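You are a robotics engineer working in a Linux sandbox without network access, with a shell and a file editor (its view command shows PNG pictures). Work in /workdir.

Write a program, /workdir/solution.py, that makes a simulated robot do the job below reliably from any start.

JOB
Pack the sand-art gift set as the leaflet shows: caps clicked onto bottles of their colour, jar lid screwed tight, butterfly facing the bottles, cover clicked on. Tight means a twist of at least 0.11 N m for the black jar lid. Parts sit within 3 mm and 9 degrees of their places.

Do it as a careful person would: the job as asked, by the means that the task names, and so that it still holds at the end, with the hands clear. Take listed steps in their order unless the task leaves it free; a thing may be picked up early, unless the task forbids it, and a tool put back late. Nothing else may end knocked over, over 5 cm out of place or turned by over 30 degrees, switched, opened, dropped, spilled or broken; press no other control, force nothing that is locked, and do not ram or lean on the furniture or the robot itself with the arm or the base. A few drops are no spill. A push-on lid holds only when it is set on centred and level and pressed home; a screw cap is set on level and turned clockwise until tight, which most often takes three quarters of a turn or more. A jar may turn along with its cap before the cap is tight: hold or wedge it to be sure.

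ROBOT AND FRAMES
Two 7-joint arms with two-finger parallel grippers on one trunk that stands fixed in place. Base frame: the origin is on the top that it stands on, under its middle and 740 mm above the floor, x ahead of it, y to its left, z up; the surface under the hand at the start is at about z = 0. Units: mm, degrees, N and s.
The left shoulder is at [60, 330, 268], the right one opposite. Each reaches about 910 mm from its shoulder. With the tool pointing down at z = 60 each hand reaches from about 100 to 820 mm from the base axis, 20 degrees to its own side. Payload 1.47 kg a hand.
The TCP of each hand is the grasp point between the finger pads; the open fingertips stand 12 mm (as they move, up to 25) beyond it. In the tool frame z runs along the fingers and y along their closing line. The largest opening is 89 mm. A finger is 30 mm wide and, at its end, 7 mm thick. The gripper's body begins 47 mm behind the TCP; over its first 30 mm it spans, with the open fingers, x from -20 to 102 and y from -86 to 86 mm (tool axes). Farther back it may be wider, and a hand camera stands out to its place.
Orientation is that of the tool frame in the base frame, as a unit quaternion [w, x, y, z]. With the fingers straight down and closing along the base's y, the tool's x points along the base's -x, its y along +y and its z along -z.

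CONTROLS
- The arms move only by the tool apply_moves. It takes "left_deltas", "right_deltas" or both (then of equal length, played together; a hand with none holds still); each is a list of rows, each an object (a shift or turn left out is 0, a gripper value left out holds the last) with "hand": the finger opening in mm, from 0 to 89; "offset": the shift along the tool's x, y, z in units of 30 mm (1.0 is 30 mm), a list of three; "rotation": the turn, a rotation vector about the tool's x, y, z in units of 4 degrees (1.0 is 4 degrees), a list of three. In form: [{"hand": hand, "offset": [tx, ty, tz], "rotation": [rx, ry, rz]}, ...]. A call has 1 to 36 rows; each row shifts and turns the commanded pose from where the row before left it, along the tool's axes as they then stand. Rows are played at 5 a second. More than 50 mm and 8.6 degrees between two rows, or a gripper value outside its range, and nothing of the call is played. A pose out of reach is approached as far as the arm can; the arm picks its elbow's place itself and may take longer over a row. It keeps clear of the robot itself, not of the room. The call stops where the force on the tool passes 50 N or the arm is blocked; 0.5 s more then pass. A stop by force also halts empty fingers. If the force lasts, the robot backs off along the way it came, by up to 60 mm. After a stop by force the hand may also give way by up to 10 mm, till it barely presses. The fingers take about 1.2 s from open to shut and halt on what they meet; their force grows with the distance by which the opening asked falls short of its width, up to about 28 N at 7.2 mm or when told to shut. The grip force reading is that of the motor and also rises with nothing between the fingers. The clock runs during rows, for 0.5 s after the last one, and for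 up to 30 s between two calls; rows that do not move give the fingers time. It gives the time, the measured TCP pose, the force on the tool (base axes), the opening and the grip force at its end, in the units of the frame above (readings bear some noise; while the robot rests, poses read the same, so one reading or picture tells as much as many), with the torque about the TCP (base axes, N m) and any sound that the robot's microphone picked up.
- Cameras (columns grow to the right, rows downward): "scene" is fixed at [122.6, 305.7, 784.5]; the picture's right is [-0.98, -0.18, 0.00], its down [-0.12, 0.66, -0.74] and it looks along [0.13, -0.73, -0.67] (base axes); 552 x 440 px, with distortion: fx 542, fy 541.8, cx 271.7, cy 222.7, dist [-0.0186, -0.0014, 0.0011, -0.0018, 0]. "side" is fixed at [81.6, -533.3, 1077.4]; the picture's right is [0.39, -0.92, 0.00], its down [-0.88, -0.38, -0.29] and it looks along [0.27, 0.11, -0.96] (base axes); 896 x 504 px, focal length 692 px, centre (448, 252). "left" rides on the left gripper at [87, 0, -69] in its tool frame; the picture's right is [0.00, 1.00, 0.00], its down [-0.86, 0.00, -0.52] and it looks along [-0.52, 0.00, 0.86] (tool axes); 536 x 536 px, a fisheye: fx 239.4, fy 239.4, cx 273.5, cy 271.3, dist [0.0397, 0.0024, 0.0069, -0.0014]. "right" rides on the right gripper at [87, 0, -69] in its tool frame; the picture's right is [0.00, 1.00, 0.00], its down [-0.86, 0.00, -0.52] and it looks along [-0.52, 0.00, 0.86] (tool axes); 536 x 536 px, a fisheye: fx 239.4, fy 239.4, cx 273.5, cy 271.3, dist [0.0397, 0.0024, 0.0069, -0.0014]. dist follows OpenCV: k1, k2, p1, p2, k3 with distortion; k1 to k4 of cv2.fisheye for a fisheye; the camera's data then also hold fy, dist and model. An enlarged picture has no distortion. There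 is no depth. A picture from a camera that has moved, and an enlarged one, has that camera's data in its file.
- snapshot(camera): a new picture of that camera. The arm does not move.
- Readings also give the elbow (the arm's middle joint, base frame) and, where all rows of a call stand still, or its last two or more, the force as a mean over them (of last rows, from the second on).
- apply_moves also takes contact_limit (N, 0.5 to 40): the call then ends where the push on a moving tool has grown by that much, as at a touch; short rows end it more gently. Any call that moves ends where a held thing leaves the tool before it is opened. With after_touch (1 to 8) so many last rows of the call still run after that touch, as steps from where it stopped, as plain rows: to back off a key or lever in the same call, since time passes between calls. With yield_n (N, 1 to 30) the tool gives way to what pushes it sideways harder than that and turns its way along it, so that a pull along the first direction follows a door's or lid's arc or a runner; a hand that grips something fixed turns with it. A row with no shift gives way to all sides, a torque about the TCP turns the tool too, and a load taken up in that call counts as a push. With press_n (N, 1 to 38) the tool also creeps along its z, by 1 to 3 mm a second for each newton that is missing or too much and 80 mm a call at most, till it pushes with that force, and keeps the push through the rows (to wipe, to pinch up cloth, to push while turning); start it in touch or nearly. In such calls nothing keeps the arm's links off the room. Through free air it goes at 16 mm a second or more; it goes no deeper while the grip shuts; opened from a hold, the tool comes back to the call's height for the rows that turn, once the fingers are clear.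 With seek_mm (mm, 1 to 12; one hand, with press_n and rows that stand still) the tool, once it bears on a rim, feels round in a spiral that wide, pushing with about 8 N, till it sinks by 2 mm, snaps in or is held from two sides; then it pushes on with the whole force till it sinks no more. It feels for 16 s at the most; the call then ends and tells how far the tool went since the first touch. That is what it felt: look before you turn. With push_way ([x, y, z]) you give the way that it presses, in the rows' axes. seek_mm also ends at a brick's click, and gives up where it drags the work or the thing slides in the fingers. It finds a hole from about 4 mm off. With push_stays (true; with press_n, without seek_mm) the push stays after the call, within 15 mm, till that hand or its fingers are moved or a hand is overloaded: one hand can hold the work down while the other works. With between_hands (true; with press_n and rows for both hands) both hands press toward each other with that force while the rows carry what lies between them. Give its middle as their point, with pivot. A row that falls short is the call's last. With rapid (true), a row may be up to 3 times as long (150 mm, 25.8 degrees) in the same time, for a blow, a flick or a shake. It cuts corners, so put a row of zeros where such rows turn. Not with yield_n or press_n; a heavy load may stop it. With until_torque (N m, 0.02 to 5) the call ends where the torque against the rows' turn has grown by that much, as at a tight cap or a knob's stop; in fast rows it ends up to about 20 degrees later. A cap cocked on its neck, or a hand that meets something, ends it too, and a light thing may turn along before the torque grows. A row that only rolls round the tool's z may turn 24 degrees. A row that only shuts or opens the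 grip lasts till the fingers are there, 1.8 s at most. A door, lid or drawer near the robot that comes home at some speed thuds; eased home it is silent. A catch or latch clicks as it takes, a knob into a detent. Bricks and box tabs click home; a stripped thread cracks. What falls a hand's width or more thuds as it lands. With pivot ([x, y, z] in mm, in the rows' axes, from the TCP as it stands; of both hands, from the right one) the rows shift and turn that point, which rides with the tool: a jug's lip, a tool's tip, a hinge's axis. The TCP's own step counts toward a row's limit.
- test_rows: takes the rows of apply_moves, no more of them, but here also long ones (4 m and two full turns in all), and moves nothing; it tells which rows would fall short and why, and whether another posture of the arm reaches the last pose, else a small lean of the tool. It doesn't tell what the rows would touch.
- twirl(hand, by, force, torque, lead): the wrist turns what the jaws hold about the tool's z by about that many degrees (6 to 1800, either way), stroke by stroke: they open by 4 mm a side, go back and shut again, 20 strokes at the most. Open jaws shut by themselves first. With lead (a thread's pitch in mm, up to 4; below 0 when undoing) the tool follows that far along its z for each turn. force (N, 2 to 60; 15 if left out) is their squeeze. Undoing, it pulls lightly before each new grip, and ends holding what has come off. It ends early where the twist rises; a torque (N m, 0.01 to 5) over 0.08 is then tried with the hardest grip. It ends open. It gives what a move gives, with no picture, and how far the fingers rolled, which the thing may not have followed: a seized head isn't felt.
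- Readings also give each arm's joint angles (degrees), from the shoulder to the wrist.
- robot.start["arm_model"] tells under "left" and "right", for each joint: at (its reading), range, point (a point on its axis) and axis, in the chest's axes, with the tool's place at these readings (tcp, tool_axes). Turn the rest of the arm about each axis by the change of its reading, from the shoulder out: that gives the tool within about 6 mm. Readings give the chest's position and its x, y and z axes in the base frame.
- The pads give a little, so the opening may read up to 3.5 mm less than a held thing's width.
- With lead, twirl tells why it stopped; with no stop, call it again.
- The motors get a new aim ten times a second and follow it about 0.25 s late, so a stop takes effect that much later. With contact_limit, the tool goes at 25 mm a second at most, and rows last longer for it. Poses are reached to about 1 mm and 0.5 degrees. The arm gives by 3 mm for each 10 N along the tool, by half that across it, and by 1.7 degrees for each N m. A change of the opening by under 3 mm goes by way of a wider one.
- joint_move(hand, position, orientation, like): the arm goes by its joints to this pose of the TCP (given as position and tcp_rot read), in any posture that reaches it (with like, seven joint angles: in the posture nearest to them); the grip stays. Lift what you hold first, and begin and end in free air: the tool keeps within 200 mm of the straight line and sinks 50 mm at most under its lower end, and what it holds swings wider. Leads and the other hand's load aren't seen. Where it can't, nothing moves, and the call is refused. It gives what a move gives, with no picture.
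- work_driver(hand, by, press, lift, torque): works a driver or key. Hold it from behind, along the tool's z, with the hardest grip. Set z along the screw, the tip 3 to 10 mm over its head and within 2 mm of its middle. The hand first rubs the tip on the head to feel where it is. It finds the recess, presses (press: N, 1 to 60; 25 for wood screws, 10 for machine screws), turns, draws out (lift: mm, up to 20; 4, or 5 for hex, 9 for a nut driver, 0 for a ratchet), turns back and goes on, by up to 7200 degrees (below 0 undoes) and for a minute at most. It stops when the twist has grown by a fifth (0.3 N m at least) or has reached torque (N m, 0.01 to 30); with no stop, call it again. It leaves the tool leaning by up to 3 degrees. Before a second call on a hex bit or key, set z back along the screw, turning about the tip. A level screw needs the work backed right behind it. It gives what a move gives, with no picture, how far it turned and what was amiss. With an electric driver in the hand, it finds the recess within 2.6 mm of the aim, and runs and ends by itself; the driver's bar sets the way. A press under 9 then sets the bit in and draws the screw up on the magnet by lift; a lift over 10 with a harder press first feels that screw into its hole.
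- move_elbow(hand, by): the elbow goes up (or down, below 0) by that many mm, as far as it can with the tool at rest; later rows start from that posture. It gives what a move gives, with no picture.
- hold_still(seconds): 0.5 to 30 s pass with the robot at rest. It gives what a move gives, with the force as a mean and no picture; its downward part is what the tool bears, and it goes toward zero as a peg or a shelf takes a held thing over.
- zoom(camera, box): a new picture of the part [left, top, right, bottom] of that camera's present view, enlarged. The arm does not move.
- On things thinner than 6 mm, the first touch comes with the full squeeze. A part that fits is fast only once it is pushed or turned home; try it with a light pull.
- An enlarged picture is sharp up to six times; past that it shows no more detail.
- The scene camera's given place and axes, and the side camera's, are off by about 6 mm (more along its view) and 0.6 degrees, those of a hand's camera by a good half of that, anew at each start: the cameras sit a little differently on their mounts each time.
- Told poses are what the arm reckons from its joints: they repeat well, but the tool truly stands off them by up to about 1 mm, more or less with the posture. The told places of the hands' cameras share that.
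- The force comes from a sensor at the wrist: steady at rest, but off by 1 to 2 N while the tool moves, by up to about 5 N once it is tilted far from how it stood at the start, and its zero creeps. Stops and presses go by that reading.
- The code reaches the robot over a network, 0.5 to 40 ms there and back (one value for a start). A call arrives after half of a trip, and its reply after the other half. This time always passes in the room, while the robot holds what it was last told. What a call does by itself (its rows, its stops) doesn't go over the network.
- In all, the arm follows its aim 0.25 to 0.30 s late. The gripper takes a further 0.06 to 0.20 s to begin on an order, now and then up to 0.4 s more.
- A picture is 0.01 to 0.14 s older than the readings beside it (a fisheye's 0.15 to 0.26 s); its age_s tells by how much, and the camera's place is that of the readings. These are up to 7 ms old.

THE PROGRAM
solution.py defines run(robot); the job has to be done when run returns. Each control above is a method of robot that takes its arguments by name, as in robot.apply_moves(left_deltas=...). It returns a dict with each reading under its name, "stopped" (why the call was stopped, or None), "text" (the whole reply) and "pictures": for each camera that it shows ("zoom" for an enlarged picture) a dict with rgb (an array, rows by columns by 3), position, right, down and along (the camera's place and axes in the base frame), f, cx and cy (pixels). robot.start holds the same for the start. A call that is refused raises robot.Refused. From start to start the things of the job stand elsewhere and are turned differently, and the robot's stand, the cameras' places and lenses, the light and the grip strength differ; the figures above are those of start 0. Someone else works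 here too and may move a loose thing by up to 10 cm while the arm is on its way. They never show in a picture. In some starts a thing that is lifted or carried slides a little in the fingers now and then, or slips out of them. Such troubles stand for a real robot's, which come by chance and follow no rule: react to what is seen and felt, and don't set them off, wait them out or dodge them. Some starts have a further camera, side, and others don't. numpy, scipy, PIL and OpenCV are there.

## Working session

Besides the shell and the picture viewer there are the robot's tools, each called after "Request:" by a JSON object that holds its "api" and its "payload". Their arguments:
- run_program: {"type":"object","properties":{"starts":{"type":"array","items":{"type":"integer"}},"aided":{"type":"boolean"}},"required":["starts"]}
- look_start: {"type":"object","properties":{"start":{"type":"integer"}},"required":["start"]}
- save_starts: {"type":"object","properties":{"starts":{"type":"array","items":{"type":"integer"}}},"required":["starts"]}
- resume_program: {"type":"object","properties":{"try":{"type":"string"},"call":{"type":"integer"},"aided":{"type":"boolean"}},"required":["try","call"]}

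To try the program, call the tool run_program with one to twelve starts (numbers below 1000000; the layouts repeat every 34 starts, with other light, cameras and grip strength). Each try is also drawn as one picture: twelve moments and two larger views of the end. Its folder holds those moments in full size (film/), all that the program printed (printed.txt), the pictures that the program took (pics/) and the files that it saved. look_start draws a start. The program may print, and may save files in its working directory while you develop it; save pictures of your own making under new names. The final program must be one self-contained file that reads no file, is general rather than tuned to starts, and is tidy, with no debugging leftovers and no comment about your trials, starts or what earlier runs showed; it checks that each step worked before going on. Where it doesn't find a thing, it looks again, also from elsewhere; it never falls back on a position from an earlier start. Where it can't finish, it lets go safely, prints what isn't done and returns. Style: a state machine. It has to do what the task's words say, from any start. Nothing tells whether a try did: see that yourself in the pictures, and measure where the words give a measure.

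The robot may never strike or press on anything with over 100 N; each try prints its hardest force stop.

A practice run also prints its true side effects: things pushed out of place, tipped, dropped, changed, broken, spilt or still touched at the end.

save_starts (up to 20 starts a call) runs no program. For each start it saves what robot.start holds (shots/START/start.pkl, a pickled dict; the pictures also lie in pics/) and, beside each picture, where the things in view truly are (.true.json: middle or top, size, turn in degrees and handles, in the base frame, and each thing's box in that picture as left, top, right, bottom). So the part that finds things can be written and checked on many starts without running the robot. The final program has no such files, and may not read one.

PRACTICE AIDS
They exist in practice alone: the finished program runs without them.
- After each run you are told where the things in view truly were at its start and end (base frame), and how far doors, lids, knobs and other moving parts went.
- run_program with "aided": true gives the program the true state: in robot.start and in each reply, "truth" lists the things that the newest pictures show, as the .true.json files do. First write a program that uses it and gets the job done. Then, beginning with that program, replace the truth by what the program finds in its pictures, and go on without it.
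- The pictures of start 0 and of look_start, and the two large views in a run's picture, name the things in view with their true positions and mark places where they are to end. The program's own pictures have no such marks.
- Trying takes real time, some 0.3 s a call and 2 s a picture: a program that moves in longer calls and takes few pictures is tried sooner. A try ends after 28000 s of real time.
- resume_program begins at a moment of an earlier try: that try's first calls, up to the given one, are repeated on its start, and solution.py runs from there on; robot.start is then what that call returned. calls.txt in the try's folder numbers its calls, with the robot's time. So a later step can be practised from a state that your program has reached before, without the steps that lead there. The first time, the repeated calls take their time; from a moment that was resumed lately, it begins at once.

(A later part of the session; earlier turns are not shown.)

```bash
cd /workdir && cat src/40_views.py src/45_shapes.py src/48_fitting.py
```

```text
# ---------------------------------------------------------------- pictures

IMAGE_CIRCLE = 270


def camera_on(tool, mount_error):
    return tool @ CAMERA_MOUNT @ Pose(mount_error[:3], turn(mount_error[3:]))


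def in_sight(eye, points, solids):
    clear = np.ones(np.shape(points)[:-1], bool)
    for solid in solids:
        clear &= ~solid.hides(eye, points)
    return clear


class View:
    """A picture from a hand's camera. Its place follows from the tool's and the mounting error."""

    def __init__(self, picture, position, width, mount_error):
        self.rgb = picture["rgb"].astype(np.float32)
        axes = np.column_stack([picture["right"], picture["down"], picture["along"]])
        self.tool = Pose(position, Rotation.from_matrix(axes).as_matrix() @ CAMERA_MOUNT.R.T)
        self.pose = camera_on(self.tool, mount_error)
        self.hand = hand_solids(self.tool, width)
        self.focal = np.array([picture["f"], picture.get("fy", picture["f"])])
        self.centre = np.array([picture["cx"], picture["cy"]])
        self.bend = picture["dist"] if picture.get("model") == "fisheye" else None

    def frames(self, pixels):
        inside = np.all((pixels > 4) & (pixels < len(self.rgb) - 4), -1)
        return inside if self.bend is None else inside & (np.linalg.norm(pixels - self.centre, axis=-1) < IMAGE_CIRCLE)

    def sees(self, points, solids=()):
        """Which points lie in the picture, hidden neither by the hand nor by the solids."""
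        return self.frames(self.project(points)) & in_sight(self.pose.p, points, [*self.hand, *solids])

    def stretch(self, angle):
        return 1 + sum(k * angle ** (2 * i + 2) for i, k in enumerate(self.bend))

    def project(self, points):
        q = self.pose.local(points)
        if self.bend is None:
            return q[..., :2] / np.maximum(q[..., 2:], 1e-3) * self.focal + self.centre
        off_axis = np.maximum(np.hypot(q[..., :1], q[..., 1:2]), 1e-9)
        angle = np.arctan2(off_axis, q[..., 2:])
        return q[..., :2] / off_axis * angle * self.stretch(angle) * self.focal + self.centre

    def rays(self, pixels):
        flat = (np.asarray(pixels, float) - self.centre) / self.focal
        if self.bend is None:
            return unit(np.concatenate([flat, np.ones_like(flat[..., :1])], -1)) @ self.pose.R.T
        angle = bent = np.linalg.norm(flat, axis=-1, keepdims=True)
        for _ in range(6):
            angle = bent / self.stretch(angle)
        return np.concatenate([unit(flat) * np.sin(angle), np.cos(angle)], -1) @ self.pose.R.T

    def on_level(self, pixels, z):
        rays = self.rays(pixels)
        return self.pose.p + rays * (z - self.pose.p[2]) / rays[..., 2:]

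    def colours(self, pixels, image=None):
        """The picture's values at these pixels; zero outside it."""
        image = self.rgb if image is None else image
        flat = np.reshape(pixels, (-1, 2)).astype(np.float32)
        rows = np.vstack([flat, np.zeros((256 - len(flat) % 256, 2), np.float32)]).reshape(-1, 256, 2)
        values = cv2.remap(image, rows, None, cv2.INTER_LINEAR).reshape((-1,) + image.shape[2:])
        return values[:len(flat)].reshape(np.shape(pixels)[:-1] + image.shape[2:])
# ---------------------------------------------------------------- the shapes of the parts

Hold = namedtuple("Hold", "pose width cost")  # the part's pose in the tool frame, and the fingers' opening
Skin = namedtuple("Skin", "points normals paints")  # the normals' lengths are areas
POOR_HOLD = 120  # what it costs to hold a part by a second band


class Turned:
    """A part that is round about its z axis.

    Each ring is (z, radius, paint up to the next ring). The fingers take it within a band (z, z,
    width), best the first. It can rest at the tilts in rests, and it rights itself when it is let go
    leaning by up to lean degrees. It is brought home with the tool up to steepest degrees off its axis.
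    """

    yaws = [0]

    def __init__(self, rings, bands, rests, grooves=(), lean=0, steepest=60):
        self.z, self.r = (np.array([ring[k] for ring in rings], float) for k in (0, 1))
        self.paints = [ring[2] for ring in rings[:-1]]
        self.normals = unit(np.column_stack([np.diff(self.z), -np.diff(self.r)]))
        self.bands, self.rests, self.grooves, self.lean, self.steepest = bands, rests, grooves, lean, steepest
        self.height, self.radius = self.z[-1], self.r.max()
        self.middle = np.array([0, 0, self.height / 2])
        self.size = np.hypot(self.radius, self.height / 2)
        around = heading(np.arange(0, 360, 22.5))
        self.outline = (self.r[:, None, None] * around + self.z[:, None, None] * UP).reshape(-1, 3)
        self.balls = np.array([(0, 0, z, self.radius)
                               for z in np.linspace(self.radius / 2, self.height - self.radius / 2, 5)])

    def radius_at(self, z):
        return np.interp(z, self.z + np.arange(len(self.z)) * 1e-6, self.r, -1, -1)

    def solids(self, pose):
        """Cylinders that cover it; nothing may pass under the overhang of an upright part."""
        rises = np.nonzero(np.diff(self.z) > 0)[0]
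        radii = np.maximum(self.r[rises], self.r[rises + 1])
        if pose.tilt < 10:
            radii = np.maximum.accumulate(radii[::-1])[::-1]
        return [Solid.cylinder(pose, r, self.z[rises[radii == r][0]], self.z[rises[radii == r][-1] + 1])
                for r in np.unique(radii)]

    @cached_property
    def holds(self):
        """The ways to hold it: by its side at any pitch, or by its two ends."""
        found = [hold._replace(cost=hold.cost + POOR_HOLD * k)
                 for k, band in enumerate(self.bands) for hold in self.side_holds(*band)]
        if 90 in self.rests:
            for side, across, depth in product((-1, 1), range(-12, 13, 3), (3, 5, 8)):
                R = np.column_stack([side * Y, side * UP, X])
                place = self.middle + R @ (across, 0, depth - fingertip(self.height))
                found.append(Hold(Pose(place, R).inverse(), self.height, 40 + abs(across) - depth))
        return found

    def side_holds(self, low, high, width):
        zs, tip = np.arange(low + 0.25, high, 0.5), fingertip(width)
        wanted, step = min(high - low - 1, 20), 1.5 if high - low < 20 else 3
        for pitch, across in product(range(-170, 181, 10), np.arange(-15, 15.1, 3)):
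            R = tool_axes(0, pitch)
            for along in np.arange(low - 21, high + 21, step):
                pose = Pose(np.array([across, 0, along]) - R[:, 2] * (tip - 6), R).inverse()
                x, _, z = pose.at(zs[:, None] * UP).T
                inset = np.minimum(15 - np.abs(x), tip - z)
                held = (inset > 2) & (z > tip - 38)
                if held.sum() < 8 or inset[held].max() * width < 36:
                    continue
                sideways, wide, deep = pose.at(self.outline).T
                in_palm = (abs(sideways) < 24) & (deep < tip - 42)
                in_fingers = (abs(sideways) < 16) & (abs(wide) > width / 2 + 1.5) & (deep < tip + 1)
                if not np.any(in_palm | in_fingers):
                    yield Hold(pose, width, 40 * max(1 - held.sum() / 2 / wanted, 0) + 4 * max(7 - inset[held].max(), 0)
                               + 0.4 * abs(x[held].mean()) + 0.2 * abs(zs[held].mean() - self.height / 2))

    @cached_property
    def pinches(self):
        """Ways to pinch it between any two spots that face each other, askew too."""
        lengths = np.append(0, np.cumsum(np.hypot(np.diff(self.z), np.diff(self.r))))
        z, r = (np.interp(np.union1d(lengths, np.arange(0, lengths[-1], 1.5)), lengths, a) for a in (self.z, self.r))
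        surface = (r[:, None, None] * heading(np.arange(0, 360, 7.5)) + z[:, None, None] * UP).reshape(-1, 3)
        found = []
        for skew, pitch in product(range(-90, 91, 10), range(0, 360, 15)):
            R = spin(1, pitch) @ spin(0, skew)
            x, y, z = R @ surface.T
            for across, tip in product(np.arange(x.min() - 9, x.max() + 9, 4), z.min() + np.arange(4, 26, 2)):
                inset = np.minimum(15 - np.abs(x - across), tip - z)
                low, high = y[inset > -1].min(initial=99), y[inset > -1].max(initial=-99)
                a, b = (inset > 1.5) & (y < low + 0.9), (inset > 1.5) & (y > high - 0.9)
                if a.any() and b.any() and 10 < high - low < 72:
                    width = np.round(high - low)
                    slant = np.hypot(x[a, None] - x[b], z[a, None] - z[b]).min() / width
                    depth = min(inset[(inset > -1) & (abs(y - side) < 0.3)].max() for side in (low, high))
                    if slant < 0.4:
                        found.append(Hold(Pose((-across, -(low + high) / 2, fingertip(width) - tip), R), width,
                                          120 * slant + 4 * max(6 - depth, 0) ** 2))
        return found

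    def twins(self, pose, step=15):
        """The poses that look the same as this one, the first with its y level."""
        R = spin(2, np.degrees(np.arctan2(pose.axis[1], pose.axis[0]))) @ spin(1, pose.tilt)
        return [Pose(pose.p, R @ own) for own in spin(2, np.arange(0, 360, step))]

    def can_seat(self, hold):
        """Whether it can be brought home in this hold: by its first band, and leaning little enough."""
        return hold.width == self.bands[0][2] and angle_between(hold.pose.axis, -UP) < self.steepest + 1

    @cached_property
    def skin(self):
        spacing, found = np.sqrt(self.radius * (self.radius + self.height)) / 6, []
        for i, (outward, upward) in enumerate(self.normals):
            length = np.hypot(self.z[i + 1] - self.z[i], self.r[i + 1] - self.r[i])
            rows = int(np.ceil(length / spacing))
            for k in range(rows):
                z, r = (a[i] + (a[i + 1] - a[i]) * (k + 0.5) / rows for a in (self.z, self.r))
                count = max(int(2 * np.pi * r / spacing), 3)
                area = length / rows * 2 * np.pi * r / count
                found += [(r * out + z * UP, (outward * out + upward * UP) * area, self.paints[i])
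                          for out in heading((np.arange(count) + k / 2) * 360 / count)]
        return Skin(*map(np.array, zip(*found)))

    def edges(self, eye):
        """Points and directions of the edges that show from the eye, all in the part's frame."""
        away, bearing = np.hypot(*eye[:2]), np.degrees(np.arctan2(eye[1], eye[0]))
        found = [circle((0, 0, z), r) for z, r in self.grooves if (eye[2] - z) * (z - self.height / 2) > 0]
        for i, (outward, upward) in enumerate(self.normals):
            lean = self.r[i] * outward - upward * (eye[2] - self.z[i])
            if abs(lean) < outward * away and self.z[i + 1] - self.z[i] > 2:
                for side in (-1, 1):
                    out = heading(bearing + side * np.degrees(np.arccos(lean / outward / away)))
                    found.append(segment(*(self.r[j] * out + self.z[j] * UP for j in (i, i + 1))))
            if i:
                ring, along = circle((0, 0, self.z[i]), self.r[i])
                sight = unit(eye - ring)
                facing = [n[0] * np.sum(unit(ring * [1, 1, 0]) * sight, 1) + n[1] * sight[:, 2] > 0
                          for n in self.normals[i - 1:i + 1]]
                marked = self.paints[i] != self.paints[i - 1] or self.normals[i] @ self.normals[i - 1] < 0.4
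                shows = facing[0] | facing[1] if marked else facing[0] ^ facing[1]
                found.append((ring[shows], along[shows]))
        points, directions = map(np.vstack, zip(*found))
        path = points[:, None] + unit(eye - points)[:, None] * np.arange(1.5, 60, 2)[:, None]
        shows = np.all(np.hypot(path[..., 0], path[..., 1]) > self.radius_at(path[..., 2]) - 0.3, 1)
        return points[shows], directions[shows]


class Cased(Turned):
    """A round part with a clear wall. It is known by what shows through."""

    def __init__(self, rings, content, **handling):
        super().__init__(rings, **handling)
        seen = Turned(content, **handling)
        self.skin, self.edges = seen.skin, seen.edges


class Slab:
    """A part that is known by a painted box, which the fingers take across its x from above.

    The box stands on a clear body, if there is one. Its +x face is painted back.
    """

    lean, steepest = 0, 20

    def __init__(self, size, rests, back="own", body=(0, 0, 0), chamfer=0.0):
        self.half, self.rests, self.back, self.chamfer = np.array(size) / 2, rests, back, chamfer
        self.height, self.size = body[2] + size[2], np.linalg.norm(self.half)
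        self.middle = np.array([0, 0, self.height - self.half[2]])
        self.yaws = range(0, 360, 15)
        self.boxes = [(self.middle - self.half, self.middle + self.half)]
        if body[2]:
            self.boxes.append((np.array(body) * [-0.5, -0.5, 0], np.array(body) * [0.5, 0.5, 1]))
        self.outline = np.array([corner for box in self.boxes for corner in product(*zip(*box))])
        low, high = self.boxes[-1]
        steps = [np.linspace(a + 6, b - 6, int((b - a) / 22) + 1) for a, b in zip(low, high)]
        self.balls = np.array([(*p, 9) for p in product(*steps) if np.any((p < low + 7) | (p > high - 7))])

    def solids(self, pose):
        return [Solid(pose, *box) for box in self.boxes]

    @cached_property
    def holds(self):
        width, found = 2 * self.half[0], []
        depth = min(2 * self.half[2] - 3, 26)
        for yaw, pitch in product((90, 270), range(-40, 41, 10)):
            R = tool_axes(yaw, pitch)
            tips = (self.height - depth + 15 * abs(R[2, 0])) * UP
            found.append(Hold(Pose(tips - R[:, 2] * fingertip(width), R).inverse(), width, 0.5 * abs(pitch)))
        return found

    def twins(self, pose, step=180):
        return [pose] + [Pose(pose.p, pose.R @ spin(2, 180))] * (self.back == "own")

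    def can_seat(self, hold):
        return angle_between(hold.pose.axis, -UP) < self.steepest + 1

    @cached_property
    def skin(self):
        found = []
        for k, side in product(range(3), (-1, 1)):
            counts = np.where(np.arange(3) == k, 1, np.ceil(self.half * 12 / self.size).clip(3)).astype(int)
            normal = side * np.eye(3)[k]
            area = 4 * self.half.prod() / self.half[k] / counts.prod()
            found += [(self.middle + self.half * (normal + (2 * np.array(cell) + 1) / counts - 1), normal * area,
                       self.back if normal[0] > 0 else "own") for cell in np.ndindex(*counts)]
        return Skin(*map(np.array, zip(*found)))

    def edges(self, eye):
        found, half = [], self.half - self.chamfer
        for signs in product((-1, 0, 1), repeat=3):
            along, middle = 1 - np.abs(signs), self.middle + half * signs
            if along.sum() == 1 and np.any((eye - middle) * signs > 0):
                found.append(segment(middle - half * along, middle + half * along))
        return tuple(map(np.vstack, zip(*found)))


def circle(centre, radius):
    angles = np.linspace(0, 360, int(radius * 4) + 4, endpoint=False)
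    return np.array(centre) + radius * heading(angles), heading(angles + 90)


def segment(a, b):
    points = np.linspace(a, b, int(np.linalg.norm(b - a) / 1.5) + 2)[1:-1]
    return points, np.tile(unit(b - a), (len(points), 1))


BOTTLE = Turned([(0, 0, "own"), (0, 12.5, "own"), (1.5, 14, "own"), (37, 14, "white"), (40, 14, "white"),
                 (44, 11.3, "white"), (44, 7.4, "white"), (51.5, 7.4, "white"), (53, 6.2, "foil"), (53, 0, "")],
                bands=[(2, 40, 28)], rests=(0, 90), lean=8)
CAP = Turned([(0, 0, "own"), (0, 11, "own"), (13, 11, "own"), (15.5, 4, "own"), (25, 2.2, "own"), (25, 0, "")],
             bands=[(0, 13, 22), (16, 25, 6.5)], rests=(0, 90, 127), grooves=[(0, 7.8)], lean=25, steepest=20)
JAR = Turned([(0, 0, "own"), (0, 17.3, "own"), (1.5, 19, "own"), (34, 19, "own"), (34, 15.8, "foil"),
              (42, 15.5, "foil"), (42, 0, "")], bands=[(2, 34, 38)], rests=(0, 90, 180), lean=15)
LID = Turned([(0, 0, "own"), (0, 20.2, "own"), (11.3, 20.2, "own"), (12, 19.5, "gloss"), (12, 0, "")],
             bands=[(0, 11.5, 40.4)], rests=(0, 90, 180), grooves=[(0, 16.5)], lean=30, steepest=20)
FUNNEL = Turned([(0, 0, "own"), (0, 6.3, "own"), (14, 6.3, "own"), (14, 10.5, "own"),
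                 (35, 20, "own"), (44, 20, "own"), (44, 0, "")],
                bands=[(35, 44, 40)], rests=(0, 68, 180), grooves=[(44, 18)])
TUBE = Cased([(0, 0, "plain"), (0, 8, "plain"), (1, 9, "plain"), (68, 9, "plain"), (68, 0, "")],
             content=[(1, 0, "plain"), (1, 7.2, "own"), (60, 7.2, "plain"), (60, 9.1, "white"), (68, 9.1, "white"),
                      (68, 0, "")], bands=[(2, 68, 18)], rests=(0, 90))
BRUSH = Turned([(0, 0, "own"), (0, 6.4, "own"), (41, 6.4, "foil"), (52, 6.6, "bristles"), (64, 8, "bristles"),
                (70, 4.5, "bristles"), (70, 0, "")], bands=[(46, 70, 16)], rests=(0, 91))
CARD = Slab((12, 118, 77), rests=(0, 90), back="plain")
COVER = Slab((16, 60, 18), rests=(0,), body=(148, 208, 85), chamfer=0.5)
# ---------------------------------------------------------------- fitting shapes to pictures


def edge_strengths(view, pixels, across):
    """How sharply the colour changes at even steps across each edge point."""
    colours = view.colours(pixels[:, None] + across[:, None] * EDGE_STEPS[:, None])
    level = colours.mean(-1, keepdims=True)
    shade = np.concatenate([level, 2 * (colours - level)], -1) / (level.mean(1, keepdims=True) + 40)
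    strength = np.linalg.norm(ndimage.gaussian_filter1d(shade, 1.5, axis=1, order=1), axis=-1)
    return np.maximum(strength - 0.7 * ndimage.uniform_filter1d(strength, 13, axis=1), 0)


EDGE_STEPS = np.linspace(-1, 1, 61)


def fit_edges(views, shape, place, spread, reach=6.0, rounds=4, solids=()):
    """Finds the numbers x for which the shape, at place(x, view), lies on the edges in the views.

    Each number is thought to be zero within its spread. Also gives the share of edges that were found.
    """
    spread = np.array(spread, float)
    x, share = np.zeros(len(spread)), 0.0
    for span in np.geomspace(reach, 1.8, rounds):
        slopes, strengths = [], []
        for view in views:
            pose = place(x, view)
            points, directions = shape.edges(pose.local(view.pose.p))
            shown = view.sees(pose.at(points), solids)
            points, directions = points[shown], directions[shown]
            if len(points) < 10:
                continue
            pixels = view.project(pose.at(points))
            normals = unit(view.project(pose.at(points + 0.1 * directions)) - pixels)[:, ::-1] * [1, -1]
            scale = view.focal[0] / np.linalg.norm(pose.at(points) - view.pose.p, axis=1, keepdims=True)
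            moved = [view.project(place(x + 0.01 * step, view).at(points)) for step in np.eye(len(x))]
            slopes.append(np.sum((moved - pixels) * normals, -1).T / scale / 0.01)
            strengths.append(edge_strengths(view, pixels, normals * scale * span))
        if not slopes:
            return x, 0.0
        slopes, strengths, offsets = np.vstack(slopes), np.vstack(strengths), EDGE_STEPS * span
        strengths = (strengths / (strengths + 0.02)) ** 2
        change = np.zeros(len(x))
        for blur in np.geomspace(span / 2.5, span / 8, 14):
            near = strengths * np.exp(-0.5 * ((offsets - (slopes @ change)[:, None]) / blur) ** 2)
            mass = near.sum(1)
            weights, aims = mass / (mass + 0.15), near @ offsets / (mass + 1e-9)
            prior = np.diag((2 * blur / spread) ** 2)
            change = np.linalg.solve(slopes.T * weights @ slopes + prior, slopes.T @ (weights * aims) - prior @ x)
        x, share = x + change, np.mean(np.minimum(near.max(1) / 0.15, 1))
    return x, share
```

```bash
cd /workdir && cat src/50_room.py src/52_finding.py src/60_planner.py
```

```text
# ---------------------------------------------------------------- the work place, in the tray's frame

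COLOURS = ["red", "yellow", "green", "blue", "pink"]
MAT_TOP, TRAY_TOP, WELL_FLOOR = 12.2, 34.0, 18.0
MAT = ((-209, -321, 0), (98, 361, MAT_TOP))
WELLS = {colour: (20, 76 - 38 * i, 14.7) for i, colour in enumerate(COLOURS)}
WELLS.update(jar=(-40, 70, 19.7), funnel=(-40, 10, 7.1), tube=(-40, -38, 9.7), brush=(-40, -78, 7.1))
DOTS = [(-3, WELLS[colour][1], 5) for colour in COLOURS]
SLOT = ((49, -60), (63, 60))
RINGS = [(-145, -12.5, 13.5), (-145, 62.5, 17), (-145, 137.5, 15)]


class Room:
    """What stands fixed round the tray. The tray's frame lies under its middle, level with the table."""

    def __init__(self, tray):
        self.tray = tray
        self.table = Solid(tray, (-900, -1500, -300), (900, 1500, 0))
        self.mat = Solid(tray, *MAT)
        self.insert = Solid(tray, (-70, -100, 0), (70, 100, TRAY_TOP))
        self.brackets = Solid(tray, (-84, -114, 0), (84, 114, 24))
        self.rings = [Solid.cylinder(tray + tray.R @ (x, y, 0), r, 0, MAT_TOP + 17) for x, y, r in RINGS]
        self.holder = Solid(tray, (-159, 216, 0), (-131, 299, MAT_TOP + 20))
        self.leaflet = Solid(tray @ Pose((113, 0, 0), spin(1, 30)), (0, -196, 0), (70, 227, 320))
        self.bins = [Solid(tray, (-215, 388, 0), (-15, 700, 40)), Solid(tray, (-15, 455, 0), (200, 700, 40))]
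        self.walls = [Solid(tray, (-900, -900, -300), (900, -337, 2000)),
                      Solid(tray, (330, -900, -300), (900, 1500, 2000))]
        self.work_area = Solid(tray, (-330, -340, 0), (200, 400, 120))
        self.grounds = [self.table, self.mat]
        self.supports = [*self.grounds, self.insert]
        self.furniture = [self.insert, self.brackets, *self.rings, self.holder, self.leaflet,
                          *self.bins, *self.walls, *TRUNK]
        self.painted = ([("sticks", solid) for solid in (*self.rings, self.holder)]
                        + [(None, solid) for solid in (self.leaflet, *self.bins, *TRUNK)])

    def floor(self, points):
        """The height of the table, the mat or the tray under the points."""
        p = self.tray.local(points)[..., :2]
        on_mat, on_tray = np.all((p > MAT[0][:2]) & (p < MAT[1][:2]), -1), np.all(np.abs(p) < (70, 100), -1)
        return self.tray.p[2] + np.where(on_tray, TRAY_TOP, MAT_TOP * on_mat)


class TrayTop:
    """The holes and dots in the tray's top."""

    def edges(self, eye):
        circles = [circle((x, y, TRAY_TOP), r) for x, y, r in [*WELLS.values(), *DOTS]]
        return [np.vstack(part) for part in zip(*circles)]

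    def picture(self, points):
        x, y = points[..., 0], points[..., 1]
        bright = (np.abs(x) < 70) & (np.abs(y) < 100)
        bright &= ~np.all((points[..., :2] > SLOT[0]) & (points[..., :2] < SLOT[1]), -1)
        for well in WELLS.values():
            bright &= np.hypot(x - well[0], y - well[1]) > well[2]
        return cv2.GaussianBlur(bright.astype(np.float32), (0, 0), 1)


def level_grid(low, high, z, step):
    xs, ys = (np.arange(low[k], high[k] + step / 2, step) for k in (0, 1))
    return np.stack(np.broadcast_arrays(xs[:, None], ys, z), -1)


def spot_tray(view):
    """How well the tray's top matches in this view, and where."""
    grid, patch = level_grid((150, -700), (700, 200), TRAY_TOP, 2), level_grid((-76, -106), (76, 106), 0, 2)
    grey = np.log(view.colours(view.project(grid)).mean(-1) + 10)
    found = []
    for yaw in range(-12, 13, 4):
        match = cv2.matchTemplate(grey, TrayTop().picture(patch @ spin(2, yaw)), cv2.TM_CCOEFF_NORMED)
        i, j = np.unravel_index(np.argmax(match), match.shape)
        middle = grid[i + len(patch) // 2, j + patch.shape[1] // 2]
        found.append((match[i, j], Pose(middle * [1, 1, 0], spin(2, yaw))))
    return max(found, key=lambda pair: pair[0])


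def calibrate(views, tray):
    """The camera's mounting error, the tray's place and the share of edges found, from views of the tray."""
    def shifted(x):
        return Pose(tray.p + x[6:9], spin(2, x[9]) @ tray.R)

    def place(x, view):
        return view.pose @ camera_on(view.tool, x[:6]).inverse() @ shifted(x)

    x, share = fit_edges(views, TrayTop(), place, [5, 5, 8, 0.6, 0.6, 0.6, 20, 20, 0.15, 4], reach=10, rounds=7)
    return x[:6], shifted(x), share
# ---------------------------------------------------------------- finding parts by their paint

# Hue, saturation and brightness are four numbers each: no, yes, yes, no. A paint may also look like its sheen.
Paint = namedtuple("Paint", "hue saturation brightness weight sheen", defaults=[None])
ANY, LIT = (-999, -998, 998, 999), (0.05, 0.25, 98, 99)
PAINTS = {
    "red": Paint((-8, -1, 11, 18), (0.15, 0.45, 2, 3), LIT, 1),
    "orange": Paint((10, 16, 28, 34), (0.55, 0.75, 2, 3), LIT, 1),
    "sticks": Paint((18, 28, 41, 50), (0.12, 0.25, 0.45, 0.58), (0.1, 0.3, 1.15, 1.5), 1),
    "gold": Paint((30, 38, 49, 56), (0.17, 0.45, 2, 3), LIT, 1),
    "yellow": Paint((35, 41, 51, 56), (0.25, 0.58, 2, 3), LIT, 1),
    "lime": Paint((50, 55, 65, 72), (0.2, 0.38, 2, 3), LIT, 1),
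    "green": Paint((82, 104, 150, 165), (0.12, 0.31, 2, 3), LIT, 1),
    "teal": Paint((155, 167, 187, 198), (0.18, 0.45, 2, 3), LIT, 1),
    "blue": Paint((198, 210, 235, 248), (0.1, 0.34, 2, 3), LIT, 1),
    "purple": Paint((248, 260, 290, 300), (0.14, 0.32, 2, 3), LIT, 1),
    "pink": Paint((-56, -42, -7, 1), (0.1, 0.32, 2, 3), LIT, 1),
    "black": Paint(ANY, (-2, -1, 0.15, 0.4), (-2, -1, 0.42, 0.95), 1),
    "gloss": Paint(ANY, (-2, -1, 0.15, 0.4), (-2, -1, 0.42, 0.95), 1, "grey"),
    "grey": Paint(ANY, (-2, -1, 0.15, 0.4), (-2, -1, 0.6, 1.3), 0),
    "bristles": Paint((-15, 5, 35, 55), (0.05, 0.2, 0.45, 0.6), (-2, -1, 0.6, 0.95), 0.5),
    "white": Paint(ANY, (-2, -1, 0.05, 0.22), (0.35, 1.15, 98, 99), 0.3),
    "foil": Paint(ANY, (-2, -1, 0.2, 0.4), ANY, 0),
    "plain": Paint(ANY, ANY, ANY, 0),
}
MAT_TINT = np.array([0.94, 1.0, 0.98])
Match = namedtuple("Match", "score share pose")  # the area that fits the paints, in all and as a share


def white_point(views, room):
    """The colour that grey has in these views, judged by the mat."""
    grid = room.tray.at(level_grid(*np.array(MAT)[:, :2], MAT_TOP, 10)).reshape(-1, 3)
    seen = [view.colours(view.project(grid[view.sees(grid, room.furniture)])) for view in views]
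    return (np.median(np.vstack(seen), 0) / MAT_TINT).astype(np.float32)


class Evidence:
    """What a view says for or against a paint at each pixel."""

    def __init__(self, view, white):
        self.view, self.maps, self.masks = view, {}, {}
        size = len(view.rgb)
        hsv = cv2.cvtColor(cv2.GaussianBlur(view.rgb, (0, 0), 0.7 if view.bend is not None else 2) / white,
                           cv2.COLOR_RGB2HSV)
        pixels = np.stack(np.meshgrid(*[np.arange(1.5, size, 4)] * 2), -1)
        self.far = view.pose.p + 3000 * view.rays(pixels)
        self.inside = view.frames(pixels)
        hsv[..., 0] -= 360 * (hsv[..., 0] > 303)
        hsv[..., 2] /= np.median(hsv[2::4, 2::4, 2][view.sees(self.far) | (pixels[..., 1] < 4)])
        self.hsv = hsv

    def votes(self, name):
        if name not in self.maps:
            paint = PAINTS[name]
            votes = np.min([np.interp(self.hsv[..., k], paint[k], (-1, 1, 1, -1)) for k in range(3)], 0)
            votes = np.minimum(votes, votes * paint.weight).astype(np.float32)
            self.maps[name] = np.maximum(votes, self.votes(paint.sheen)) if paint.sheen else votes
        return self.maps[name]

    def free_of(self, solids):
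        """Where none of the solids shows."""
        for solid in solids:
            if solid not in self.masks:
                self.masks[solid] = ~solid.hides(self.view.pose.p, self.far)
        free = np.all([self.inside] + [self.masks[solid] for solid in solids], 0)
        return cv2.resize(free.astype(np.float32), self.hsv.shape[:2])

    def sheet(self, paints, known):
        """A layer of votes for each paint, and a last one for where no known thing shows.

        A known thing, given as (paint, solid), may hide a part, and may pass for one of a like paint.
        """
        known = [*known, *(("black", solid) for solid in self.view.hand)]
        free = self.free_of([solid for _, solid in known])
        layers = [self.votes(paint) * np.where(self.votes(paint) < 0, free, self.free_of(
            [solid for other, solid in known if looks_like(paint, other)])) for paint in paints]
        return np.dstack(layers + [free])


def looks_like(paint, other):
    """Whether a thing in the other paint, or in many (None), can be taken for this paint."""
    if other is None or PAINTS[paint].hue == ANY:
        return True
    a, b = PAINTS[paint].hue, PAINTS[other].hue
    return b != ANY and a[1] < b[3] and b[0] < a[2]


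class Finder:
    """Looks for one part in some views."""

    def __init__(self, part, evidence, known, room):
        self.shape, self.room = part.shape, room
        skin = self.shape.skin
        paints, self.layers = np.unique(skin.paints, return_inverse=True)
        self.own = list(paints).index("own")
        paints = [part.paint if paint == "own" else paint for paint in paints]
        self.gains = np.array([PAINTS[paint].weight for paint in paints])[self.layers]
        self.areas = np.linalg.norm(skin.normals, axis=1)
        self.sheets = [(e.view, e.sheet(paints, known)) for e in evidence]

    def weigh(self, middles, R):
        """For each pose: the area that fits less that which doesn't, and the most that this could be."""
        skin, turned = self.shape.skin, R.transpose(0, 2, 1)
        points, normals = middles[:, None] + (skin.points - self.shape.middle) @ turned, skin.normals @ turned
        score, most = np.zeros((2, len(middles)))
        normals = normals * (self.room.insert.distance(points) > 0)[..., None]
        for view, sheet in self.sheets:
            nearness = min(1, 300 / np.linalg.norm(middles[0] - view.pose.p)) ** 3
            if nearness > 0.15:
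                facing = np.sum(normals * unit(view.pose.p - points), -1)
                area = nearness * np.maximum(facing - 0.2 * self.areas, 0)
                values = view.colours(view.project(points), sheet)
                votes = values[:, np.arange(len(self.layers)), self.layers]
                score += np.sum(area * votes, 1)
                most += np.sum(area * np.maximum(values[..., -1] * self.gains, votes), 1)
        return score, most

    def match(self, pose):
        score, most = self.weigh(pose.at(self.shape.middle)[None], pose.R[None])
        return Match(score[0], score[0] / (most[0] + 30), pose)

    def spots(self, grid, count):
        """The places in the grid above which most of the part's own paint shows."""
        grid = grid + (self.room.floor(grid) + max(self.shape.middle[2] - 12, 10))[..., None] * UP
        amount = 0
        for view, sheet in self.sheets:
            patches = cv2.GaussianBlur(np.maximum(sheet[..., self.own], 0), (0, 0), view.focal[0] / 70)
            amount += view.colours(view.project(grid), patches) * (np.linalg.norm(grid - view.pose.p, axis=-1) < 480)
        peaks = (amount == ndimage.maximum_filter(amount, 9)) & (amount > max(0.1, 0.15 * amount.max()))
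        return grid[peaks][np.argsort(-amount[peaks])[:count]]

    def guesses(self, spot):
        """The best resting pose near the spot for each tilt that the part can have."""
        found = []
        for tilt in self.shape.rests + (30,) * (self.shape.lean > 20):
            yaws = range(0, 360, 30) if tilt % 180 else self.shape.yaws
            shifts = level_grid((-2, -2), (2, 2), 0, 1 if len(yaws) > 1 else 0.4).reshape(-1, 3)
            shifts *= min(self.shape.size / 4, 8)
            R = np.repeat(spin(2, yaws) @ spin(1, tilt), len(shifts), 0)
            middles = spot + np.tile(shifts, (len(yaws), 1))
            middles[:, 2] = self.room.floor(middles) - np.min((self.shape.outline - self.shape.middle) @ R[0, 2])
            scores = self.weigh(middles, R)[0]
            found.append((scores.max(), middles[scores.argmax()], R[scores.argmax()], tilt % 180 == 0))
        return found

    def improve(self, middle, R, level):
        """Climbs from a guess to the best match near it. A level guess stays level and on the ground."""
        rng, x = np.random.default_rng(0), np.zeros(6)
        spread = np.array([4, 4, 0, 0, 0, 8.0] if level else [4, 4, 3, 10, 10, 10.0])
        for _ in range(8):
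            tries = x + rng.normal(size=(30 if level else 70, 6)) * spread
            middles, turns = middle + tries[:, :3], turn(tries[:, 3:]) @ R
            scores, most = self.weigh(middles, turns)
            outlines = middles[:, None] + (self.shape.outline - self.shape.middle) @ turns.transpose(0, 2, 1)
            gaps = clearance(outlines, np.zeros(1), self.room.supports)
            best = tries[np.argsort(0.02 * most * np.minimum(np.abs(gaps), 6) - scores)[:len(tries) // 6]]
            x, spread = best.mean(0), 0.3 * spread + 0.7 * np.sqrt(np.mean((best - x) ** 2, 0))
        return self.match(Pose(middle + x[:3], turn(x[3:]) @ R) @ Pose(-self.shape.middle))

    def search(self, grid, places, tilts):
        """Matches above a level grid: at so many places, with so many tilts each. The best comes first."""
        guesses = [guess for spot in self.spots(grid, places)
                   for guess in sorted(self.guesses(spot), key=lambda guess: -guess[0])[:tilts]]
        least = -0.5 * abs(max([guess[0] for guess in guesses], default=0)) - 200
        matches = [self.improve(*guess[1:]) for guess in guesses if guess[0] > least]
        return sorted((match for match in matches if match.score > 0), key=lambda match: -match.score)


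def share_out(offers):
    """Of (part, match) offers, those that explain most while no part has two places and no place two parts."""
    middles = np.array([match.pose.at(part.shape.middle) for part, match in offers])
    near = np.array([clearance(middles[:, None], np.zeros(1), part.shape.solids(match.pose)) < 5
                     for part, match in offers])
    rivals = np.triu(near | near.T | [[a is b for a, _ in offers] for b, _ in offers], 1)
    pairs = np.eye(len(offers))[np.argwhere(rivals)].sum(1)
    chosen = milp([-match.score * match.share ** 0.5 for _, match in offers], integrality=1, bounds=(0, 1),
                  constraints=(pairs, 0, 1)).x
    return dict(offer for offer, taken in zip(offers, chosen) if taken > 0.5)


def nudged(shape, pose, x):
    """The pose shifted by x[:3] and turned about the shape's middle by x[3:]."""
    return Pose(pose.at(shape.middle) + x[:3], turn(x[3:]) @ pose.R) @ Pose(-shape.middle)


def fit_pose(views, shape, pose, spread, solids=(), reach=5.0):
    """The pose nearby in which the shape lies on the edges in the views, and the share of edges found."""
    x, share = fit_edges(views, shape, lambda x, _: nudged(shape, pose, x), spread, reach, solids=solids)
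    return nudged(shape, pose, x), share


ANY_WAY, ON_LEVEL = (4, 4, 4, 10, 10, 10), (4, 4, 0.1, 0.01, 0.01, 10)  # how far a fit may shift and turn a part
SLIGHTLY, IN_SEAT = (1.5, 1.5, 0.1, 0.01, 0.01, 2), (0.5, 0.5, 3, 1, 1, 2)
# ---------------------------------------------------------------- choosing how to take and put a part

SPARE_OPENINGS, GROUND_GAP, SIDE_GAP, MOST_LEAN = (10.0, 5.0), 1.2, 2.0, 72
MOST_COST = 750
READY = np.array([0, -20, 0, 140, 0, 70, 0])
Station = namedtuple("Station", "part tool opening lift posture cost")  # the posture is that of the lifted tool
Move = namedtuple("Move", "hold take put cost seats", defaults=[False])


def load_balls(shape, in_hand):
    return np.column_stack([in_hand.at(shape.balls[:, :3]), shape.balls[:, 3]])


@lru_cache(maxsize=None)
def hand_sweep(width, opening):
    """Balls that cover the hand both at this opening and shut on a part of this width."""
    return np.unique(np.vstack([hand_balls(width), hand_balls(opening)]), axis=0)


class Site:
    """The poses in which a part may be taken or put, and what each would cost with a given hold.

    With a pinch, the open fingers must also be seen to clear the part's own solids.
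    """

    def __init__(self, arm, shape, poses, grounds, solids, costs=0.0, spare=SPARE_OPENINGS[0], own_solids=()):
        self.arm, self.shape, self.poses, self.grounds, self.solids = arm, shape, poses, grounds, solids
        self.p, self.R = np.array([o.p for o in poses]), np.array([o.R for o in poses])
        self.costs, self.spare, self.own_solids, self.reach_costs = costs, spare, own_solids, {}

    def rough_costs(self, holds):
        """For each hold and pose, what the tool's lean costs; infinite where a fingertip would be in the table."""
        lean = np.degrees(np.arccos(np.clip(-np.array([hold.pose.R[2] for hold in holds]) @ self.R[:, 2].T, -1, 1)))
        corners = np.array([hold.pose.local([(x, y, fingertip(hold.width)) for x in (-15, 15)
                                             for y in (-hold.width / 2, hold.width / 2)]) for hold in holds])
        lowest = self.p[:, 2] + np.min(corners @ self.R[:, 2].T, 1)
        return np.where((lean < MOST_LEAN) & (lowest > GROUND_GAP), 0.3 * lean + 0.004 * lean ** 2 + self.costs, np.inf)

    def hand_costs(self, hold, rough):
        """The cost of each pose for the hand alone; infinite where it has no room."""
        opening, costs = hold.width + self.spare, rough.copy()
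        swept, opened = hand_sweep(hold.width, opening), hand_sweep(opening, opening)
        for balls, solids, least, wanted in ((swept, self.grounds, GROUND_GAP, 3.0), (swept, self.solids, SIDE_GAP, 8.0),
                                             (opened, self.own_solids, GROUND_GAP, 2.5)):
            left = np.isfinite(costs)
            if left.any() and solids:
                centres = self.p[left, None] + hold.pose.local(balls[:, :3]) @ self.R[left].transpose(0, 2, 1)
                gap = clearance(centres, balls[:, 3], solids, wanted)
                costs[left] += np.where(gap > least, 3 * (wanted - gap), np.inf)
        return costs

    def station(self, hold, i):
        """Where the arm stands to take or put the part in pose i."""
        tool, solids = self.poses[i] @ hold.pose.inverse(), self.grounds + self.solids
        loaded = Space(self.arm, solids, hold.width + self.spare, load_balls(self.shape, hold.pose))
        bare = Space(self.arm, solids + self.shape.solids(self.poses[i]), hold.width + self.spare)
        lifts = np.arange(40.0, 165.0, 10.0)
        raised = [tool + lift * UP for lift in lifts]
        gaps = np.minimum(np.minimum(loaded.hand_gap(raised), bare.hand_gap(raised)), TRAVEL_MARGIN + 2)
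        lift = lifts[np.argmax(gaps > gaps.max() - 1)]
        posture, cost = bare.best_posture(tool + lift * UP, READY, [tool + lift / 2 * UP, tool])
        return Station(self.poses[i], tool, hold.width + self.spare, lift, posture, cost + 2 * np.clip(cost - 60, 0, 50))

    def best_station(self, hold):
        i = self.cheapest(hold, self.hand_costs(hold, self.rough_costs([hold])[0]), MOST_COST)[1]
        station = None if i is None else self.station(hold, i)
        return station if station and station.posture is not None else None

    def cheapest(self, hold, costs, bound):
        """The cost and the number of the best pose, the arm's posture counted in."""
        best = (bound, None)
        for i in np.argsort(costs)[:24]:
            if costs[i] + 8 >= best[0]:
                break
            key = (i, *np.round(hold.pose.R.ravel(), 2), *np.round(hold.pose.p / 20))
            if key not in self.reach_costs:
                self.reach_costs[key] = self.station(hold, i).cost
            best = min(best, (costs[i] + self.reach_costs[key], i), key=lambda pair: pair[0])
        return best


def best_move(holds, source, target):
    """The best way to take a part at one site and put it at another; None if there is none."""
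    takes, puts = source.rough_costs(holds), target.rough_costs(holds)
    bounds = np.array([hold.cost for hold in holds]) + takes.min(1) + puts.min(1)
    best = Move(None, None, None, MOST_COST)
    for k in np.argsort(bounds):
        hold = holds[k]
        if bounds[k] + 30 >= best.cost:
            break
        take = source.hand_costs(hold, takes[k])
        put = target.hand_costs(hold, puts[k]) if np.isfinite(take).any() else take
        if hold.cost + take.min() + put.min() + 30 >= best.cost:
            continue
        take_cost, i = source.cheapest(hold, take, best.cost - hold.cost - put.min() - 15)
        put_cost, j = (np.inf, None) if i is None else target.cheapest(hold, put, best.cost - hold.cost - take_cost)
        if j is not None:
            stations = source.station(hold, i), target.station(hold, j)
            if all(station.posture is not None for station in stations):
                best = Move(hold, *stations, hold.cost + take_cost + put_cost)
    return best if best.hold else None


def resting(shape, spot, R):
    """The pose in which the shape, so turned, touches the ground with its middle over the spot."""
    return Pose(spot - (R @ shape.middle) * [1, 1, 0] - np.min(shape.outline @ R[2]) * UP, R)


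def free_spots(room, solids, near, count=6):
    """Roomy places on the mat or the table, and a cost for each."""
    grid = room.tray.at(level_grid((-300, -270), (70, 340), 0, 15)).reshape(-1, 3)
    grid[:, 2] = room.floor(grid)
    level = np.ptp(room.floor(grid[:, None] + 34 * heading(np.arange(0, 360, 45))), axis=1) == 0
    room_left = clearance(grid[:, None] + 10 * UP, 0, solids, 75.0)
    from_arm = np.linalg.norm((grid - SHOULDERS["right"])[:, :2], axis=1)
    headroom = clearance(grid[:, None] + np.outer((200, 300), UP), 0, solids, 170.0)
    cost = (0.8 * (75 - room_left) + 0.3 * (170 - headroom) + 0.4 * np.maximum(230 - from_arm, 0)
            + 0.04 * np.linalg.norm(grid - near, axis=1))
    cost[~level | (room_left < 38)] = np.inf
    spots = []
    while len(spots) < count and np.isfinite(cost).any():
        spots.append((grid[np.argmin(cost)], cost.min()))
        cost[np.linalg.norm(grid - spots[-1][0], axis=1) < 45] = np.inf
    return spots
```

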